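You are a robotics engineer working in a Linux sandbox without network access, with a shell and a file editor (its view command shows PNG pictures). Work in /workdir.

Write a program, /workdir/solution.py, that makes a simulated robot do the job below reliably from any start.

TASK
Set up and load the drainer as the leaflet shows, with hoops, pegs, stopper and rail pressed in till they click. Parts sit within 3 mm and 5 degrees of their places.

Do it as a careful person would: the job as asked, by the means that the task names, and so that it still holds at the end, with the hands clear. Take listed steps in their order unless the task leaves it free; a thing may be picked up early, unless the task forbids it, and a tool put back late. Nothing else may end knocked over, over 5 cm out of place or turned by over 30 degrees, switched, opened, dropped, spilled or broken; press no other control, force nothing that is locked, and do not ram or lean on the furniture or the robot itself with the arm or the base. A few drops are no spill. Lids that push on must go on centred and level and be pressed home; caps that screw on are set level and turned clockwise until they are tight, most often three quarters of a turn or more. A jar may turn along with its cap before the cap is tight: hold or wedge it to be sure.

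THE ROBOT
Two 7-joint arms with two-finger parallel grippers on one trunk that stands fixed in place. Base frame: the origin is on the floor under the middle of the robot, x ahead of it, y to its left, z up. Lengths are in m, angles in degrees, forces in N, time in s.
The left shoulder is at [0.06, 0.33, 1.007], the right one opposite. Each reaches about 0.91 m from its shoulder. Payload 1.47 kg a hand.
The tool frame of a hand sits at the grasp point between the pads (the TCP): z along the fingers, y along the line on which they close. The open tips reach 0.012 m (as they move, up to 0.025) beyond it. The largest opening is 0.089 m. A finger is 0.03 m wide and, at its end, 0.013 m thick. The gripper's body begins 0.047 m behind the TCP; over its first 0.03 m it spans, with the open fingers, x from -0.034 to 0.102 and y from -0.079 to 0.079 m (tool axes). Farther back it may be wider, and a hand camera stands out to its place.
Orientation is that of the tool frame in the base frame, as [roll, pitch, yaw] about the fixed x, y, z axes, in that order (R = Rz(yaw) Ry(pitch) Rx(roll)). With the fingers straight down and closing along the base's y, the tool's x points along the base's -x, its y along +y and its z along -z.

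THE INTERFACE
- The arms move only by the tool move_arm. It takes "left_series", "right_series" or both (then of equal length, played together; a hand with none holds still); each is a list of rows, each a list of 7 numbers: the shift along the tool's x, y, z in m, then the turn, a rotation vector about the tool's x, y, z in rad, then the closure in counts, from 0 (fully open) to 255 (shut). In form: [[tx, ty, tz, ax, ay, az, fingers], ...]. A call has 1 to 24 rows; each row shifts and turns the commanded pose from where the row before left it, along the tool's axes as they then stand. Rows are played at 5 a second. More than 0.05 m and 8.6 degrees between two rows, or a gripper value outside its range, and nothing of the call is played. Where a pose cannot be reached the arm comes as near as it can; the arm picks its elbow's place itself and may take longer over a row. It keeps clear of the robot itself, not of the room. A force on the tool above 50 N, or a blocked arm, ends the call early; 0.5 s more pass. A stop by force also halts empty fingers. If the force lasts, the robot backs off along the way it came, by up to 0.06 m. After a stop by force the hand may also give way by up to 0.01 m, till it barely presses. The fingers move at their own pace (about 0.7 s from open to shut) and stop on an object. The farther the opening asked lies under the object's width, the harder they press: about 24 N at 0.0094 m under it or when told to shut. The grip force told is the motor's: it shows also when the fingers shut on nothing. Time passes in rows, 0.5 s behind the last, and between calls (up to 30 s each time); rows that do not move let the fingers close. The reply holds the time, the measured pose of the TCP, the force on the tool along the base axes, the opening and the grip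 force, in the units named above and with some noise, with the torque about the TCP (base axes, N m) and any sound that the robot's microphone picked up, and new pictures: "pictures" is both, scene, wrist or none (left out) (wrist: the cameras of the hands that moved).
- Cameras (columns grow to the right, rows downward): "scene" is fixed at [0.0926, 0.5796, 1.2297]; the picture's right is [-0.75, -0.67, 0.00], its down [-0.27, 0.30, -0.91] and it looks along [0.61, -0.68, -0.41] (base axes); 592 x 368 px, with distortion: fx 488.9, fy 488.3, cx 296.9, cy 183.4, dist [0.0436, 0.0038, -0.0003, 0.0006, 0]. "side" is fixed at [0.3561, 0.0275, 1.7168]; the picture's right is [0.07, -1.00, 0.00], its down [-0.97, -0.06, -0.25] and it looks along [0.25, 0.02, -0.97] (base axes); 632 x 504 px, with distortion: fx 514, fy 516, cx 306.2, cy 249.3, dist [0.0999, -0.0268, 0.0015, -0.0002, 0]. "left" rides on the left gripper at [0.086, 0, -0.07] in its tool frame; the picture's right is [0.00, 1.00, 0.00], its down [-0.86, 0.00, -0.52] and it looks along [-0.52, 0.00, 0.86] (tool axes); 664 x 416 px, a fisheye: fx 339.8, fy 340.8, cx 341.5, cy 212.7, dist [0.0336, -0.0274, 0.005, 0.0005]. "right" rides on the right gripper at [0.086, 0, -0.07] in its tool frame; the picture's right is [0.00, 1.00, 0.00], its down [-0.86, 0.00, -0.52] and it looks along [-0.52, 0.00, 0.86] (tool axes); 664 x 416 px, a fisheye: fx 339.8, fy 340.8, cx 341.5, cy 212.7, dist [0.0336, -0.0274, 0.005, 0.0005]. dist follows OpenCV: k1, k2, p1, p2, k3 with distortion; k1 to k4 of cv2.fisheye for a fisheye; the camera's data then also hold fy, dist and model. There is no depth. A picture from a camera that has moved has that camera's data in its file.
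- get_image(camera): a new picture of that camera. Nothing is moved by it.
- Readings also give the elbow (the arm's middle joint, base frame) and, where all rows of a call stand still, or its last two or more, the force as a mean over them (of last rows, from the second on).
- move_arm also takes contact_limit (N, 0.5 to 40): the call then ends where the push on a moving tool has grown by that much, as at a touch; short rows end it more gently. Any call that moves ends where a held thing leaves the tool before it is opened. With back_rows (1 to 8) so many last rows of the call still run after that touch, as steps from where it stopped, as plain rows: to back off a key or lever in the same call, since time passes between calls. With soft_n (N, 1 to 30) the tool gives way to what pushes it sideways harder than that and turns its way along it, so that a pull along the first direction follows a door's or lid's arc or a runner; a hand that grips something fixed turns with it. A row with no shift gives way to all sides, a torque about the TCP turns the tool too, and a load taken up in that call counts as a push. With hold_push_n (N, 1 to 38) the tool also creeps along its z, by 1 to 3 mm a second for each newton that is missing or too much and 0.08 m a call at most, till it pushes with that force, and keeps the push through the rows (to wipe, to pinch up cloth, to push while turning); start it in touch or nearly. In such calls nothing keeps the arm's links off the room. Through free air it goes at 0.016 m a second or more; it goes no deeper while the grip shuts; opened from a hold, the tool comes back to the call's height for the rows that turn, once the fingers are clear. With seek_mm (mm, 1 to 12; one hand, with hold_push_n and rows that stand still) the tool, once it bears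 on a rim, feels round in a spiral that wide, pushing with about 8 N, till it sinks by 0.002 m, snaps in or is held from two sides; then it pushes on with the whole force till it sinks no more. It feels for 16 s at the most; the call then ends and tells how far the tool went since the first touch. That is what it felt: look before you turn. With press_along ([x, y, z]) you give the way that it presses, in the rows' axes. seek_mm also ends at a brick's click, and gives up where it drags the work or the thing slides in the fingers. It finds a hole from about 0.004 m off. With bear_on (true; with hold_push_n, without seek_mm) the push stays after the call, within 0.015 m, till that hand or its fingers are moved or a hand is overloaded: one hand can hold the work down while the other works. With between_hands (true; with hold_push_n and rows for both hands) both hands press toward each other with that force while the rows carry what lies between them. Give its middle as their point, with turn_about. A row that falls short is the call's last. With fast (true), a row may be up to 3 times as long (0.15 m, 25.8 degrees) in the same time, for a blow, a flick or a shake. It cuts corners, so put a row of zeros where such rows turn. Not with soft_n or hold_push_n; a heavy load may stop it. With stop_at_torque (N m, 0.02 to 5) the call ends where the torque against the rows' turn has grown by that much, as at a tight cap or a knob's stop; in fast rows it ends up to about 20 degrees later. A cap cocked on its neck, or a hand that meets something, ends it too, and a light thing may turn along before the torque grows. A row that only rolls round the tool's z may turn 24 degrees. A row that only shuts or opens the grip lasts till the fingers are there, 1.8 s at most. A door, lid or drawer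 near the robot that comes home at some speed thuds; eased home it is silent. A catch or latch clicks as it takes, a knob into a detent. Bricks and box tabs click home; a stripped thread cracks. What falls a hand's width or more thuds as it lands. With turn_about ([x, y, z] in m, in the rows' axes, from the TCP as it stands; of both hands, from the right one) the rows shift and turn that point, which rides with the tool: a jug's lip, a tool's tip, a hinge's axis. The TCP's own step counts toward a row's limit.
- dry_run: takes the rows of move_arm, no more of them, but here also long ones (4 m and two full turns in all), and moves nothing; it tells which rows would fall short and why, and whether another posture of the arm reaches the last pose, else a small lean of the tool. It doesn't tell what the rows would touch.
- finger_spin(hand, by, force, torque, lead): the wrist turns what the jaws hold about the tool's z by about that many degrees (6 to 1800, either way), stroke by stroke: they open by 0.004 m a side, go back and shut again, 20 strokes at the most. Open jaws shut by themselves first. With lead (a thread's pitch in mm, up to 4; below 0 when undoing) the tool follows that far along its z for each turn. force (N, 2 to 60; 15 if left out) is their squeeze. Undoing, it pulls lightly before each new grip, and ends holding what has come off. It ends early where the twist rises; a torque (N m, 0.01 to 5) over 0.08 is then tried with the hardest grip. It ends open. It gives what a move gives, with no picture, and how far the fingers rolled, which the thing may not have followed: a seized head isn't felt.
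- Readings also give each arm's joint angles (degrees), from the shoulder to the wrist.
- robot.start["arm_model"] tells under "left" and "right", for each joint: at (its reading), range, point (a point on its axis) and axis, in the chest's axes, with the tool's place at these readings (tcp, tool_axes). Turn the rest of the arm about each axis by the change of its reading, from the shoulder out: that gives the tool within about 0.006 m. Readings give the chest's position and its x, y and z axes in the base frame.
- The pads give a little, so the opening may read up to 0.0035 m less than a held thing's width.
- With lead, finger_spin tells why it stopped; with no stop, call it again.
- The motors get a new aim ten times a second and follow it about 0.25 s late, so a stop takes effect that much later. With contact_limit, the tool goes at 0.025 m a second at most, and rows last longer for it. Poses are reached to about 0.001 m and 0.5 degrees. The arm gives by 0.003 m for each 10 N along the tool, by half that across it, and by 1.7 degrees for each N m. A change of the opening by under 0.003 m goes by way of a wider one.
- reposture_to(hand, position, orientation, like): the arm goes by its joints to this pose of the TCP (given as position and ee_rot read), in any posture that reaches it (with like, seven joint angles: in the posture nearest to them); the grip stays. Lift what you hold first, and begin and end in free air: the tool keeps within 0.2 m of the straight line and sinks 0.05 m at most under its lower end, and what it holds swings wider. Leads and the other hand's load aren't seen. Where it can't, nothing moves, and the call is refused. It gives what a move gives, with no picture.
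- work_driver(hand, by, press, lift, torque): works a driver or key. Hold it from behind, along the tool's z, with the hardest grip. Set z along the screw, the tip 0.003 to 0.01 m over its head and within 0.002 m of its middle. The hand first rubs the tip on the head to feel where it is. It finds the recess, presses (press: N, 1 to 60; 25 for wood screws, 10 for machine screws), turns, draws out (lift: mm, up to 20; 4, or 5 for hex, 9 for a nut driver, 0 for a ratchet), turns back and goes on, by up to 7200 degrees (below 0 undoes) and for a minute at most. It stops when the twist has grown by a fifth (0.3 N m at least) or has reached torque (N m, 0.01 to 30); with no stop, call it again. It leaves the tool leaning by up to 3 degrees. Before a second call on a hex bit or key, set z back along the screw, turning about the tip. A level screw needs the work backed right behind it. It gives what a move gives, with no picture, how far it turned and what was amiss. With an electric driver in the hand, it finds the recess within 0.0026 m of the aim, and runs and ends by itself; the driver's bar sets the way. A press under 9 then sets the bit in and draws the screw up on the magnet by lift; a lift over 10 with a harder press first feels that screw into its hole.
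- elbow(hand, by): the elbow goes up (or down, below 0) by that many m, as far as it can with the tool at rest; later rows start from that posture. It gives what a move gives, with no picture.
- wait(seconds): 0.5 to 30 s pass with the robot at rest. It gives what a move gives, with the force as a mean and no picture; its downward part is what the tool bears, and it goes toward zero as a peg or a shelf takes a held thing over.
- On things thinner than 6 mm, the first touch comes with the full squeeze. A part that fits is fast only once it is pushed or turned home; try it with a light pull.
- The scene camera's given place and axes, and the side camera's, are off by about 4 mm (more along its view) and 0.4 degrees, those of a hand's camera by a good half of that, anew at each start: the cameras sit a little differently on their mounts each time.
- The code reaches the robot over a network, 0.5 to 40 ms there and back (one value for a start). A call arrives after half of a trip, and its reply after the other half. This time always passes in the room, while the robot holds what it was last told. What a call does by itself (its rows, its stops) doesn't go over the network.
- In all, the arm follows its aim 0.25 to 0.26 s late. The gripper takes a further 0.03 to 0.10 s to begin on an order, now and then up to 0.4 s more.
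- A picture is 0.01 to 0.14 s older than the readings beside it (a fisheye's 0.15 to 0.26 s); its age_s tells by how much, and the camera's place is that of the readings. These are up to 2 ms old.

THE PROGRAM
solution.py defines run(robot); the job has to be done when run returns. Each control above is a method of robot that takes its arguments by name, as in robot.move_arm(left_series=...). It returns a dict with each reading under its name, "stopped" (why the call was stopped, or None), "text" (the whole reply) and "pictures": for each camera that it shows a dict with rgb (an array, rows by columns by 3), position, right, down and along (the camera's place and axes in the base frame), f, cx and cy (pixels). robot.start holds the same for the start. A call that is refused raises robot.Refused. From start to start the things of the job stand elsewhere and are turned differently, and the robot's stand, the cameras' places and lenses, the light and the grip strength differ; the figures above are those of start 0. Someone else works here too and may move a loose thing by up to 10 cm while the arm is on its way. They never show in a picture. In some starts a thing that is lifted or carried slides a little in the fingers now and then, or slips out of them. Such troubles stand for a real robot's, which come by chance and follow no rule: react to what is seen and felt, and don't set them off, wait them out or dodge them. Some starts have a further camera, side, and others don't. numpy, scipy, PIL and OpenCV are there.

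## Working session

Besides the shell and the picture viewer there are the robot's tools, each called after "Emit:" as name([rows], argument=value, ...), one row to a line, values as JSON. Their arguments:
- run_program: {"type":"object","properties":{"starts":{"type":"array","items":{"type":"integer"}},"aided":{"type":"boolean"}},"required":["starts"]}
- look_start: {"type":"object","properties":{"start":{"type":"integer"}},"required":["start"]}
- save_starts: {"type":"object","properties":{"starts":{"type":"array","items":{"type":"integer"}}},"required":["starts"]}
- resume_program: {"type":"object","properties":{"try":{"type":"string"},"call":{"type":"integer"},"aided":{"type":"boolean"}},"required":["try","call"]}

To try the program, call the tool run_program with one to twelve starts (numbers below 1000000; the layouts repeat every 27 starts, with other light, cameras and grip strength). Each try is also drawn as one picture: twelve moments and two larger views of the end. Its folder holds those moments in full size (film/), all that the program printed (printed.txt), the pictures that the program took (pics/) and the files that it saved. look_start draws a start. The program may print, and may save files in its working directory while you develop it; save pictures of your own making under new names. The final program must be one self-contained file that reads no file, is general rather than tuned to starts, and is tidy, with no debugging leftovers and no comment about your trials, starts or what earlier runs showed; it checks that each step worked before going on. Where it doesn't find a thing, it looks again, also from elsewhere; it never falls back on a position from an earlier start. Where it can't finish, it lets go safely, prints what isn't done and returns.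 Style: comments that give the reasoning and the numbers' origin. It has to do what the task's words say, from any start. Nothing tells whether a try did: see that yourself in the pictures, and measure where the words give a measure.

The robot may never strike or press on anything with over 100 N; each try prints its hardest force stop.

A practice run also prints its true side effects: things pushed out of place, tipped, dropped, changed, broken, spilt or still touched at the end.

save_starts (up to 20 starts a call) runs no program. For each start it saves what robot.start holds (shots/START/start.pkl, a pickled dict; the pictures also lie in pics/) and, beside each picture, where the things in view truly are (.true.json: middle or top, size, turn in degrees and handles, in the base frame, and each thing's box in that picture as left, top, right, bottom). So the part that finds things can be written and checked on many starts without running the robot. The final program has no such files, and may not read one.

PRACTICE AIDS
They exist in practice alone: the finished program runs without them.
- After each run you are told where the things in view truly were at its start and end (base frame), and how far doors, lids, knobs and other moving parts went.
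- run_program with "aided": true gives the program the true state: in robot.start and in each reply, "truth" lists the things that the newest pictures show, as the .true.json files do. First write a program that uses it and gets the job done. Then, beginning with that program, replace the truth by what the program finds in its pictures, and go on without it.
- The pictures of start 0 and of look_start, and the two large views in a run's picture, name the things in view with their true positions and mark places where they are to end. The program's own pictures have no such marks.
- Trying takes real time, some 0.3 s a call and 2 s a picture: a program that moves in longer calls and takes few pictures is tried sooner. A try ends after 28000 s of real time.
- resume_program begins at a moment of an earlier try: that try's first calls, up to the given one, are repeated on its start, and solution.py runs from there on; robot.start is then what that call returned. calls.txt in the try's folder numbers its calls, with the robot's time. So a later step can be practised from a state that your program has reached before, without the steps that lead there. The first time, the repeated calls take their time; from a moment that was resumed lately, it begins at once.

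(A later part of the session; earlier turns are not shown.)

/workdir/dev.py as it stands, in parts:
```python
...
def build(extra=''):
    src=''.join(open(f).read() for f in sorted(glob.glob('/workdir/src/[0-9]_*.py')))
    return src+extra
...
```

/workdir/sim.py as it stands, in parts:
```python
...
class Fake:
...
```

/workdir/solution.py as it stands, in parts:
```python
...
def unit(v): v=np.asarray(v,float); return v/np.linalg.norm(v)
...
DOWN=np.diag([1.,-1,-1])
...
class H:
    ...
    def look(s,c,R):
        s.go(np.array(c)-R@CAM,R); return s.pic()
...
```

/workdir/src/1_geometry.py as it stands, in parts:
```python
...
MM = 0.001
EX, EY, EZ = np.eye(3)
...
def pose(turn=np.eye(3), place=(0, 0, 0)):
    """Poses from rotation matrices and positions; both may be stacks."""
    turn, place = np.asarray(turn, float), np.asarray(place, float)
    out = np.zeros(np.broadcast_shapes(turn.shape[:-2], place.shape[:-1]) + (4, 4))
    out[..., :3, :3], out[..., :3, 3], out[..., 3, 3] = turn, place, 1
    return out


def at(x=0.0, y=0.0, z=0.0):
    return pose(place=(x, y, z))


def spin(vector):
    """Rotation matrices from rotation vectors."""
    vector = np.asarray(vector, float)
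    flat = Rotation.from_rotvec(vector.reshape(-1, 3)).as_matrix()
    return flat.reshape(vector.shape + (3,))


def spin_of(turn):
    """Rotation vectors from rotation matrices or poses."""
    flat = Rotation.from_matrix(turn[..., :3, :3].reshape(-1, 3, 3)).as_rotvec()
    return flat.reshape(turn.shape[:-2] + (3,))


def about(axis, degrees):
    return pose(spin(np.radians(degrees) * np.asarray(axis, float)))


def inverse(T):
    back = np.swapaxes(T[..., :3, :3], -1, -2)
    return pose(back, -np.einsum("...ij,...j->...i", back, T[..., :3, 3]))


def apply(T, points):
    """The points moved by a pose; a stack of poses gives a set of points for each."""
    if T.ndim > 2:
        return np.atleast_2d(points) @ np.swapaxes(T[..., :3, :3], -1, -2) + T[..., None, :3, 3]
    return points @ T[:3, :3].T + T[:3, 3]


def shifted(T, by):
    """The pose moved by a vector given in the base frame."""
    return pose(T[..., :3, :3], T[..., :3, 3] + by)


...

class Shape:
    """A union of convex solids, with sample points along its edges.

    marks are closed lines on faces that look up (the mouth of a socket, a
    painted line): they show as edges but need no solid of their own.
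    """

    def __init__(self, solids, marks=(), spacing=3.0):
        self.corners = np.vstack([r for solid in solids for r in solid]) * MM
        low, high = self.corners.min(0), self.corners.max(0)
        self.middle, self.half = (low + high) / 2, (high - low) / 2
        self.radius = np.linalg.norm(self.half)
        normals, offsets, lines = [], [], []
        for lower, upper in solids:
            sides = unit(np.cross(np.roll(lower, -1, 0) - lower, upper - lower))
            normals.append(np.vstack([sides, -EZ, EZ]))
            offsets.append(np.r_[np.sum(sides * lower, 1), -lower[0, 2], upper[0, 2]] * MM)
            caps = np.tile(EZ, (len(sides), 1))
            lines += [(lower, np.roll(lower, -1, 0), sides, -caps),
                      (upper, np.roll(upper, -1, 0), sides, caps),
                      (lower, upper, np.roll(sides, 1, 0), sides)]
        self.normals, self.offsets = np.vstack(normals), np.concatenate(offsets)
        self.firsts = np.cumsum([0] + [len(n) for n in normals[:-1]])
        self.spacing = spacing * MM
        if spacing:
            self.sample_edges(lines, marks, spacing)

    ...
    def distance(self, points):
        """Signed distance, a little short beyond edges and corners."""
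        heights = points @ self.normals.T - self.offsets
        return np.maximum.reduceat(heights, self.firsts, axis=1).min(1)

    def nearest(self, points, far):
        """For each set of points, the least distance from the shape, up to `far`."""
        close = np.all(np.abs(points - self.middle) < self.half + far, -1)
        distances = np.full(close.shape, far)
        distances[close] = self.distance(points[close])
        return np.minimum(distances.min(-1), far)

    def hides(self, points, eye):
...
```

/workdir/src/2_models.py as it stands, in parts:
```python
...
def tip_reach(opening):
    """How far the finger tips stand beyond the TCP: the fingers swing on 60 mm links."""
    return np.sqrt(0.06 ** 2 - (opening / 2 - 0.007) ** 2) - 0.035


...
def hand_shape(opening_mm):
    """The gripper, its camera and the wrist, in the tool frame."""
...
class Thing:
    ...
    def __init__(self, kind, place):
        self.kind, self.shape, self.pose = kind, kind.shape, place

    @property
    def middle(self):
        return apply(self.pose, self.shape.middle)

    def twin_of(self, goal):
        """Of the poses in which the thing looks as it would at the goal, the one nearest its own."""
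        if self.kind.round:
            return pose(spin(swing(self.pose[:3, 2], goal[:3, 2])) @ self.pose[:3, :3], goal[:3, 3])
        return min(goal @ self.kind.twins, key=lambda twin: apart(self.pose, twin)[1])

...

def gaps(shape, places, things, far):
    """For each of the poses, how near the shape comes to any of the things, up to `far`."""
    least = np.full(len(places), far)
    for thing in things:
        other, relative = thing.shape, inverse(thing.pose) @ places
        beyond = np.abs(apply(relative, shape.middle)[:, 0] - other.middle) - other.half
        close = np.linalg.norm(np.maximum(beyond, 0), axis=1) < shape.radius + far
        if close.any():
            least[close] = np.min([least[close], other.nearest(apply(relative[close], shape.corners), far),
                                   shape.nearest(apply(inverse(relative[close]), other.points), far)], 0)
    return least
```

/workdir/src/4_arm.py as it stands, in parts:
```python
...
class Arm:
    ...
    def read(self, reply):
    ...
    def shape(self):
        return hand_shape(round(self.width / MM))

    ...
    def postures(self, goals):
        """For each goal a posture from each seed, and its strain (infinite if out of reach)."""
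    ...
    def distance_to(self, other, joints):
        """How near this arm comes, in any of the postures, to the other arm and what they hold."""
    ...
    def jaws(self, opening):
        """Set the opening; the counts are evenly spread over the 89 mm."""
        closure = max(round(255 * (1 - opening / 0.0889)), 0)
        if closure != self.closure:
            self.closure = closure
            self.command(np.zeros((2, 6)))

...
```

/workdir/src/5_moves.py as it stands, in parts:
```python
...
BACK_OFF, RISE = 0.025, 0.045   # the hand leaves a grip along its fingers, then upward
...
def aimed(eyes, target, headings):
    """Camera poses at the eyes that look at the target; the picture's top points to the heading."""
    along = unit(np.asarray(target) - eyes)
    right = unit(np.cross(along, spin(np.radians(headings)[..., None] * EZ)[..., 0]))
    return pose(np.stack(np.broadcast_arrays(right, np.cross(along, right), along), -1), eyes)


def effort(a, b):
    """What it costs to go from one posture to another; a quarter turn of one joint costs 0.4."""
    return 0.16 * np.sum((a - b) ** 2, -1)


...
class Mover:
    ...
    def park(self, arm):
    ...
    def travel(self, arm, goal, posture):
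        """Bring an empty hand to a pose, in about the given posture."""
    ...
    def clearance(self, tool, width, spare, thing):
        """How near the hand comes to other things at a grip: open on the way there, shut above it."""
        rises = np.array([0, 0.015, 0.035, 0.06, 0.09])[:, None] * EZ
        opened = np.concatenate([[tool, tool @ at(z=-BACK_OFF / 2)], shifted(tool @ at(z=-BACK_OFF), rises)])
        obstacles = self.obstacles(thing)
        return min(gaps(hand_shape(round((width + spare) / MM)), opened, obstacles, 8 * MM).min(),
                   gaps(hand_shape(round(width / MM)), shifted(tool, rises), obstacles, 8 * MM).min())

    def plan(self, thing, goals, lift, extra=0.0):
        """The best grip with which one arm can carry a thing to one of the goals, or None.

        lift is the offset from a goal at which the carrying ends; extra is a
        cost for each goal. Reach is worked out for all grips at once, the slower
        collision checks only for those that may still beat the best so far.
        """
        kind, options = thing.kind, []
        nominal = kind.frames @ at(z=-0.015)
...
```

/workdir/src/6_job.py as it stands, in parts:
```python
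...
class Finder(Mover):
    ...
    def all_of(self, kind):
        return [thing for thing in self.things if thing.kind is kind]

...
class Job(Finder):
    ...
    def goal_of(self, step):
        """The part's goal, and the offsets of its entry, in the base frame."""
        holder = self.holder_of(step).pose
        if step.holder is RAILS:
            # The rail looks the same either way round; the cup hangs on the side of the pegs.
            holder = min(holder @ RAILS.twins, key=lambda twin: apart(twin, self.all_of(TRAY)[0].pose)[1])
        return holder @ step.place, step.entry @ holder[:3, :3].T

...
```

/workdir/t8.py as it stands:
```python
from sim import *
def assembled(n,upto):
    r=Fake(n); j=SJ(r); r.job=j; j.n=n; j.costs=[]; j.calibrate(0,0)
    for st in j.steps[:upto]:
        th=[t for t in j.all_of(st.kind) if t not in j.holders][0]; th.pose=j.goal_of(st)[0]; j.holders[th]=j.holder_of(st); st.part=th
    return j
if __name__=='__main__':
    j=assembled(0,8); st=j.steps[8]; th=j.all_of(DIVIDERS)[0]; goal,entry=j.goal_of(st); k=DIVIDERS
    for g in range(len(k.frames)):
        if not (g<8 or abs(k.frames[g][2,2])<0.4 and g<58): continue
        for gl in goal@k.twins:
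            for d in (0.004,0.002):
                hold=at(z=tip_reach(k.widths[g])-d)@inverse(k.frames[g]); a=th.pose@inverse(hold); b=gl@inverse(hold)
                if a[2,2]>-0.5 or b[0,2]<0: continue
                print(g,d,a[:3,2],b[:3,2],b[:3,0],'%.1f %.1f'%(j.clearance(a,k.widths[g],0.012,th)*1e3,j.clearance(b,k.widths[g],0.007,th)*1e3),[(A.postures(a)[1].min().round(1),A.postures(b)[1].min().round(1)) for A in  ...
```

```bash
cd /workdir && python3 - <<'E'
p='src/1_geometry.py'; s=open(p).read()
s=s.replace('''        heights = points @ self.normals.T - self.offsets
        return np.maximum.reduceat(heights, self.firsts, axis=1).min(1)
''','''        heights = self.normals @ points.T - self.offsets[:, None]
        return functools.reduce(np.minimum, (faces.max(0) for faces in np.split(heights, self.firsts[1:])))
''')
s=s.replace('''        close = np.all(np.abs(points - self.middle) < self.half + far, -1)
        distances = np.full(close.shape, far)
        distances[close] = self.distance(points[close])
        return np.minimum(distances.min(-1), far)
''','''        close = inside(points, self.low - far, self.high + far)
        distances = np.full(close.shape, far)
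        if close.any():
            distances[close] = self.distance(points[close])
        return distances.min(-1, initial=far)
''')
s=s.replace('''        low, high = self.corners.min(0), self.corners.max(0)
        self.middle, self.half = (low + high) / 2, (high - low) / 2
        self.radius = np.linalg.norm(self.half)
''','''        self.low, self.high = self.corners.min(0), self.corners.max(0)
        self.middle, self.radius = (self.low + self.high) / 2, np.linalg.norm(self.high - self.low) / 2
''')
s=s.replace('''class Shape:''','''def inside(points, low, high):
    within = (points > low) & (points < high)
    return within[..., 0] & within[..., 1] & within[..., 2]


class Shape:''')
s=s.replace('''    return pose(back, -np.einsum("...ij,...j->...i", back, T[..., :3, 3]))''','''    out = T.copy()
    out[..., :3, :3], out[..., :3, 3:] = back, -back @ T[..., :3, 3:]
    return out''')
open(p,'w').write(s)
p='src/2_models.py'; s=open(p).read()
a=s.index('def gaps(')
s=s[:a]+'''def gaps(shape, places, things, far):
    """For each of the poses, how near the shape comes to any of the things, up to `far`.

    Its corners are held against their faces, and their edges against its faces.
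    """
    corners = apply(places, shape.corners)
    low, high = corners.min((0, 1)) - far, corners.max((0, 1)) + far
    least, edges = np.full(len(places), far), [np.zeros((0, 3))]
    for thing in things:
        points, bottom, top = thing.outline()
        if np.all((bottom < high) & (top > low)):
            least = np.minimum(least, thing.shape.nearest(apply(inverse(thing.pose) @ places, shape.corners), far))
            edges.append(points[inside(points, low, high)])
    return np.minimum(least, shape.nearest(apply(inverse(places), np.vstack(edges)), far))
'''
s=s.replace('''        self.kind, self.shape, self.pose = kind, kind.shape, place

''','''        self.kind, self.shape, self.pose = kind, kind.shape, place
        self.outlined = None

    def outline(self):
        """Its edge samples in the base frame, and the box round them."""
        if self.outlined is None or self.outlined[0] is not self.pose:
            points = apply(self.pose, self.shape.points)
            self.outlined = self.pose, points, points.min(0) - 2 * MM, points.max(0) + 2 * MM
        return self.outlined[1:]

''')
open(p,'w').write(s)
p='src/5_moves.py'; s=open(p).read()
a=s.index("        rises = np.array([0, 0.015"); b=s.index("    def plan(")
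s=s[:a]+'''        rises = np.array([0, 0.02, 0.045, 0.08])[:, None] * EZ
        way_in = np.concatenate([[tool @ at(z=-BACK_OFF / 2)], shifted(tool @ at(z=-BACK_OFF), rises)])
        obstacles, least = self.obstacles(thing), 8 * MM
        for opening, places in ((width + spare, tool[None]), (width, shifted(tool, rises)), (width + spare, way_in)):
            if least > 0:
                least = gaps(hand_shape(round(opening / MM)), places, obstacles, least).min()
        return least

'''+s[b:]
open(p,'w').write(s)
E
export OMP_NUM_THREADS=1 OPENBLAS_NUM_THREADS=1; timeout -s INT 100 python3 -u -m cProfile -s cumtime sim.py 0 2>&1 | cut -c1-230 | grep -v "^  File" | head -36 | tail -28
```

```text
   divider right cost 6.3 w27+12 tool z[-0.05  0.11 -0.99] x[-0.42  0.9   0.12] q[  -3   36   17  101   -4   46 -101] -> z [ 0.98 -0.   -0.17] x [-0.17  0.   -0.98] [  18   18    9  114 -137   40  -33] obs 2 [0.   0.08 0.31] t300 
   saucer left cost 0.1 w5+12 tool z[ 0.25  0.29 -0.93] x[0.97 0.   0.26] q[ 21  35  -4  87 -24  51  35] -> z [ 0.25  0.3  -0.92] x [0.97 0.   0.26] [ 30  38  -2  66 -23  73  37] obs 2 [-0.22 -0.51  0.22] t340 rep 8
   saucer left cost 0.3 w5+12 tool z[ 0.25  0.29 -0.93] x[0.97 0.   0.26] q[ 16  32  -5  93 -23  47  30] -> z [ 0.48  0.3  -0.83] x [0.87 0.   0.5 ] [ 35  29  -3  85 -36  56  56] obs 2 [ 0.13 -0.23  0.18] t367 rep 8
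         25636897 function calls (25621868 primitive calls) in 99.880 seconds

   Ordered by: cumulative time

   ncalls  tottime  percall  cumtime  percall filename:lineno(function)
    379/1    0.008    0.000   99.882   99.882 {built-in method builtins.exec}
        1    0.000    0.000   99.882   99.882 sim.py:1(<module>)
        1    0.003    0.003   98.316   98.316 sol:1595(work)
       12    0.012    0.001   96.879    8.073 sol:1545(do)
       24    1.306    0.054   83.929    3.497 sol:1056(plan)
    86525    0.657    0.000   58.468    0.001 sol:1076(squeeze)
    13894    0.867    0.000   57.145    0.004 sol:1046(clearance)
    25343    6.486    0.000   55.771    0.002 sol:432(gaps)
        1    0.004    0.004   41.747   41.747 sol:1560(turn_round)
   124846    3.653    0.000   30.320    0.000 sol:203(nearest)
     4016    3.303    0.001   27.434    0.007 sol:787(solve)
    87820    6.199    0.000   20.689    0.000 sol:198(distance)
      130    0.038    0.000   15.620    0.120 sol:812(postures)
    27251    2.854    0.000   12.679    0.000 sol:778(forward)
       11    0.001    0.000    9.434    0.858 sol:1497(deliver)
  1591019    9.092    0.000    9.092    0.000 {method 'reduce' of 'numpy.ufunc' objects}
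      135    0.026    0.000    8.474    0.063 sol:970(route)
      100    0.003    0.000    7.935    0.079 sol:1109(carriage)
    87820    1.824    0.000    7.895    0.000 {built-in method _functools.reduce}
   102020    0.117    0.000    7.335    0.000 einsumfunc.py:1057(einsum)
```

```bash
cd /workdir && export OMP_NUM_THREADS=1 OPENBLAS_NUM_THREADS=1; cat > t9.py <<'E'
from t8 import *
for up in (11,12):
    j=assembled(0,up); st=j.steps[up]; th=[t for t in j.all_of(GLASSES) if t not in j.holders][0]; goal,entry=j.goal_of(st); k=GLASSES; R=[]
    for g in range(len(k.frames)):
        if k.frames[g][2,2]>-0.6: continue
        for d in (0.012,0.004):
            hold=at(z=tip_reach(k.widths[g])-d)@inverse(k.frames[g]); b=goal@inverse(hold)
            S=[A.postures(b)[1].min().round(1) for A in j.arms]
            if min(S)>5: continue
            R.append((j.clearance(b,k.widths[g],0.007,th)*1e3,d,b[:3,2],b[:3,0],S,{t.kind.name:round(gaps(hand_shape(57),b[None],[t],0.008)[0]*1e3,1) for t in j.obstacles(th) if gaps(hand_shape(57),b[None],[t],0.008)[0]<0.008},hand_shape(57).nearest(apply(hold,k.shape.points),0.005)))
    for r in sorted(R,key=lambda r:-r[0])[:8]: print('%.1f'%r[0],*r[1:])
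    print()
E
python3 t9.py | sed 's/np.float64//g'
```

```text
3.0 0.004 [ 0.09  0.15 -0.98] [0.49 0.85 0.17] [(inf), (1.0)] {'cup': (3.0)} 0.003557940660720047
0.5 0.012 [ 0.09  0.15 -0.98] [0.49 0.85 0.17] [(inf), (1.0)] {'cup': (0.5), 'divider': (5.4)} 0.0031727230742291737
0.3 0.004 [-0.    0.34 -0.94] [-0.    0.94  0.34] [(inf), (1.2)] {'cup': (5.0), 'divider': (0.3)} 0.0036257737743914803
-1.0 0.012 [ 0.15 -0.09 -0.98] [ 0.85 -0.49  0.17] [(1.3), (inf)] {'cup': (-0.2), 'divider': (6.4), 'saucer': (-1.0)} 0.003183613621998028
-1.0 0.004 [ 0.15 -0.09 -0.98] [ 0.85 -0.49  0.17] [(1.2), (inf)] {'cup': (5.8), 'divider': (6.5), 'saucer': (-1.0)} 0.0035688312084889012
-1.3 0.004 [ 0.09  0.15 -0.98] [-0.49 -0.85 -0.17] [(inf), (1.1)] {'cup': (3.0), 'divider': (-1.3), 'rail': (2.4)} 0.003557940660720047
-3.5 0.004 [ 0.17 -0.3  -0.94] [ 0.47 -0.81  0.34] [(0.1), (inf)] {'saucer': (-3.5)} 0.003508219989084793
-4.0 0.004 [ 0.17  0.3  -0.94] [0.47 0.81 0.34] [(inf), (0.0)] {'cup': (-4.0), 'divider': (-0.1)} 0.0035579406607200506

7.8 0.012 [ 0.71  0.   -0.71] [-0.71  0.   -0.71] [(0.3), (0.3)] {'saucer': (7.8)} 0.002844448053640876
7.8 0.004 [ 0.71  0.   -0.71] [-0.71  0.   -0.71] [(0.3), (0.3)] {'saucer': (7.8)} 0.0034222744333771843
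7.8 0.004 [ 0.5   0.   -0.87] [-0.87  0.   -0.5 ] [(0.1), (0.1)] {'saucer': (7.8)} 0.0036148832266226193
7.8 0.004 [ 0.5   0.   -0.87] [0.87 0.   0.5 ] [(0.1), (0.1)] {'saucer': (7.8)} 0.0036148832266226193
7.8 0.012 [ 0.71  0.   -0.71] [0.71 0.   0.71] [(0.3), (0.3)] {'saucer': (7.8)} 0.002844448053640876
7.8 0.004 [ 0.71  0.   -0.71] [0.71 0.   0.71] [(0.3), (0.3)] {'saucer': (7.8)} 0.0034222744333771843
4.3 0.004 [ 0.  0. -1.] [-0.5   0.87  0.  ] [(0.8), (0.1)] {'saucer': (6.9), 'glass': (4.3)} 0.003573183153280271
4.3 0.004 [ 0.  0. -1.] [ 0.5  -0.87  0.  ] [(0.4), (0.1)] {'saucer': (6.9), 'glass': (4.3)} 0.003573183153280271
```

```bash
cd /workdir && cat > e7.py <<'E'

def run(robot):
    import pickle
    j=Job(robot); L,R=j.arms; out=[]
    def go(a,T):
        P,S=a.postures(T); j.travel(a,T,P[np.argmin(S+effort(P,a.joints))])
    j.park(L)
    for name,tool in (('face',at(0.52,-0.12,0.98)@about(EZ,-90)@DOWN),('side',at(0.52,-0.12,0.98)@DOWN)):
        go(R,tool)
        c=aimed(np.array([0.52,0.20,1.10]),(0.52,-0.12,1.05),np.array(-90.0)); 
        c=pose(np.column_stack([np.cross([0,0.15,-0.99],[0,-0.99,-0.15]),[0,0.15,-0.99],[0,-0.99,-0.15]]),(0.52,0.20,1.10)); c=pose(spin(spin_of(c)),c[:3,3])
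        if name=='face': go(L,c@inverse(L.mount))
        for w in ((0.089,0.057,0.034,0.012) if name=='face' else (0.057,)):
            R.jaws(w); v=j.look(L)[0]
            out.append(dict(name=name,rgb=v.image,tool=v.tool,mount=L.mount,lens={k:x for k,x in L.lens.items()},R=R.pose,w=R.width))
    pickle.dump(out,open('hand.pkl','wb'))
E
python3 -c "
import dev; open('solution.py','w').write(dev.build(open('e7.py').read()))"
```

```text
(no output)
```

Emit:
run_program(starts=[0])

```text
start 0: the program crashed; ended at 18 s after 7 calls; force stops 0; side effects: none; picture: runs/010_start0/film.png
truly, at the start (base frame, m): drainer base middle [0.701, -0.005, 0.767], turned -90.0 degrees; hooked cutlery cup middle [0.711, -0.283, 0.796], turned 17.0 degrees; cup divider middle [0.593, -0.141, 0.756], turned 25.0 degrees; saucer middle [0.716, 0.191, 0.813], turned -90.0 degrees; saucer middle [0.716, 0.256, 0.813], turned -90.0 degrees; amber tea glass middle [0.571, 0.185, 0.788], turned -90.0 degrees; amber tea glass middle [0.571, 0.275, 0.788], turned -90.0 degrees; saucer hoop middle [0.561, 0.105, 0.791], turned -90.0 degrees; saucer hoop middle [0.561, 0.06, 0.791], turned -90.0 degrees; saucer hoop middle [0.561, 0.015, 0.791], turned -90.0 degrees; orange peg middle [0.561, -0.035, 0.781], turned -90.0 degrees; orange peg middle [0.561, -0.08, 0.781], turned -90.0 degrees; black drain stopper middle [0.607, -0.322, 0.764], turned 60.0 degrees; steel rail middle [0.711, -0.19, 0.812], turned -90.0 degrees
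truly, at the end (base frame, m): drainer base middle [0.701, -0.005, 0.767], turned -90.0 degrees; hooked cutlery cup middle [0.711, -0.283, 0.796], turned 17.0 degrees; cup divider middle [0.593, -0.141, 0.756], turned 25.0 degrees; saucer middle [0.716, 0.191, 0.813], turned -90.0 degrees; saucer middle [0.716, 0.256, 0.813], turned -90.0 degrees; amber tea glass middle [0.571, 0.185, 0.788], turned -90.0 degrees; amber tea glass middle [0.571, 0.275, 0.788], turned -90.0 degrees; saucer hoop middle [0.561, 0.105, 0.791], turned -90.0 degrees; saucer hoop middle [0.561, 0.06, 0.791], turned -90.0 degrees; saucer hoop middle [0.561, 0.015, 0.791], turned -90.0 degrees; orange peg middle [0.561, -0.035, 0.781], turned -90.0 degrees; orange peg middle [0.561, -0.08, 0.781], turned -90.0 degrees; black drain stopper middle [0.607, -0.322, 0.764], turned 60.0 degrees; steel rail middle [0.711, -0.19, 0.812], turned -90.0 degrees; brown parts board middle [0.656, -0.005, 0.778], turned -90.0 degrees; red checked tea towel middle [0.69, 0.488, 0.759]
Traceback (most recent call last):
  File "solution.py", line 917, in reposture
    self.read(self.robot.reposture_to(hand=self.side, position=goal[:3, 3].tolist(),
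              ~~~~~~~~~~~~~~~~~~~~~~~^^^^^^^^^^^^^^^^^^^^^^^^^^^^^^^^^^^^^^^^^^^^^^^
Refused: it found no way there; nothing moved

The above exception was the direct cause of the following exception:

Traceback (most recent call last):
  File "solution.py", line 1635, in run
    if name=='face': go(L,c@inverse(L.mount))
                     ~~^^^^^^^^^^^^^^^^^^^^^^
  File "solution.py", line 1629, in go
    P,S=a.postures(T); j.travel(a,T,P[np.argmin(S+effort(P,a.joints))])
                       ~~~~~~~~^^^^^^^^^^^^^^^^^^^^^^^^^^^^^^^^^^^^^^^^
  File "solution.py", line 1040, in travel
    arm.reposture(gate, joints)
    ~~~~~~~~~~~~~^^^^^^^^^^^^^^
  File "solution.py", line 920, in reposture
    raise Trouble(f"the {self.side} arm cannot change its posture") from refusal
<run_path>.Trouble: the left arm cannot change its posture
```

```bash
cd /workdir && cat > e7.py <<'E'

def run(robot):
    import pickle
    j=Job(robot); L,R=j.arms; out=[]
    def go(a,T):
        P,S=a.postures(T); k=np.argmin(S+effort(P,a.joints)); print(S.round(1)); j.travel(a,T,P[k])
    j.park(L)
    for name,roll in (('face',0),('side',-80)):
        go(R,at(0.62,-0.08,0.98)@about(EZ,10)@about(EY,-60)@DOWN@about(EZ,roll))
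        if name=='face':
            t=apply(R.pose,np.array([0,0,-0.06])); eye=t+0.30*unit(R.pose[:3,0]+0.25*EY+0.2*R.pose[:3,2])
            T=aimed(eye[None],t,np.arange(0,360,15.))@inverse(L.mount); P,S=L.postures(T); k=np.argmin(S.min(1)); go(L,T[k]); print(L.distance_to(R,L.joints))
        for w in ((0.089,0.057,0.034,0.012) if name=='face' else (0.057,)):
            R.jaws(w); v=j.look(L)[0]
            out.append(dict(name=name,rgb=v.image,tool=v.tool,mount=L.mount,lens={k:x for k,x in L.lens.items()},R=R.pose,w=R.width))
    pickle.dump(out,open('hand.pkl','wb'))
E
python3 -c "
import dev; open('solution.py','w').write(dev.build(open('e7.py').read()))
from sim import *
exec(open('e7.py').read().replace('j=Job(robot)','j=Job(robot); robot.job=j'))
r=Fake(0); run(r); print(r.rep,r.worst)"; rm -f hand.pkl
```

```text
[0.7 0.7 0.1 0.1]
[inf inf inf inf]
   !! reposture [  55.66   57.85  -89.95   74.47  -98.43 -112.88 -196.39] TrueTraceback (most recent call last):
  File "<string>", line 5, in <module>
    r=Fake(0); run(r); print(r.rep,r.worst)
               ~~~^^^
  File "<string>", line 12, in run
  File "<string>", line 6, in go
  File "sol", line 1043, in travel
dev.Trouble: the left arm finds no way
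```

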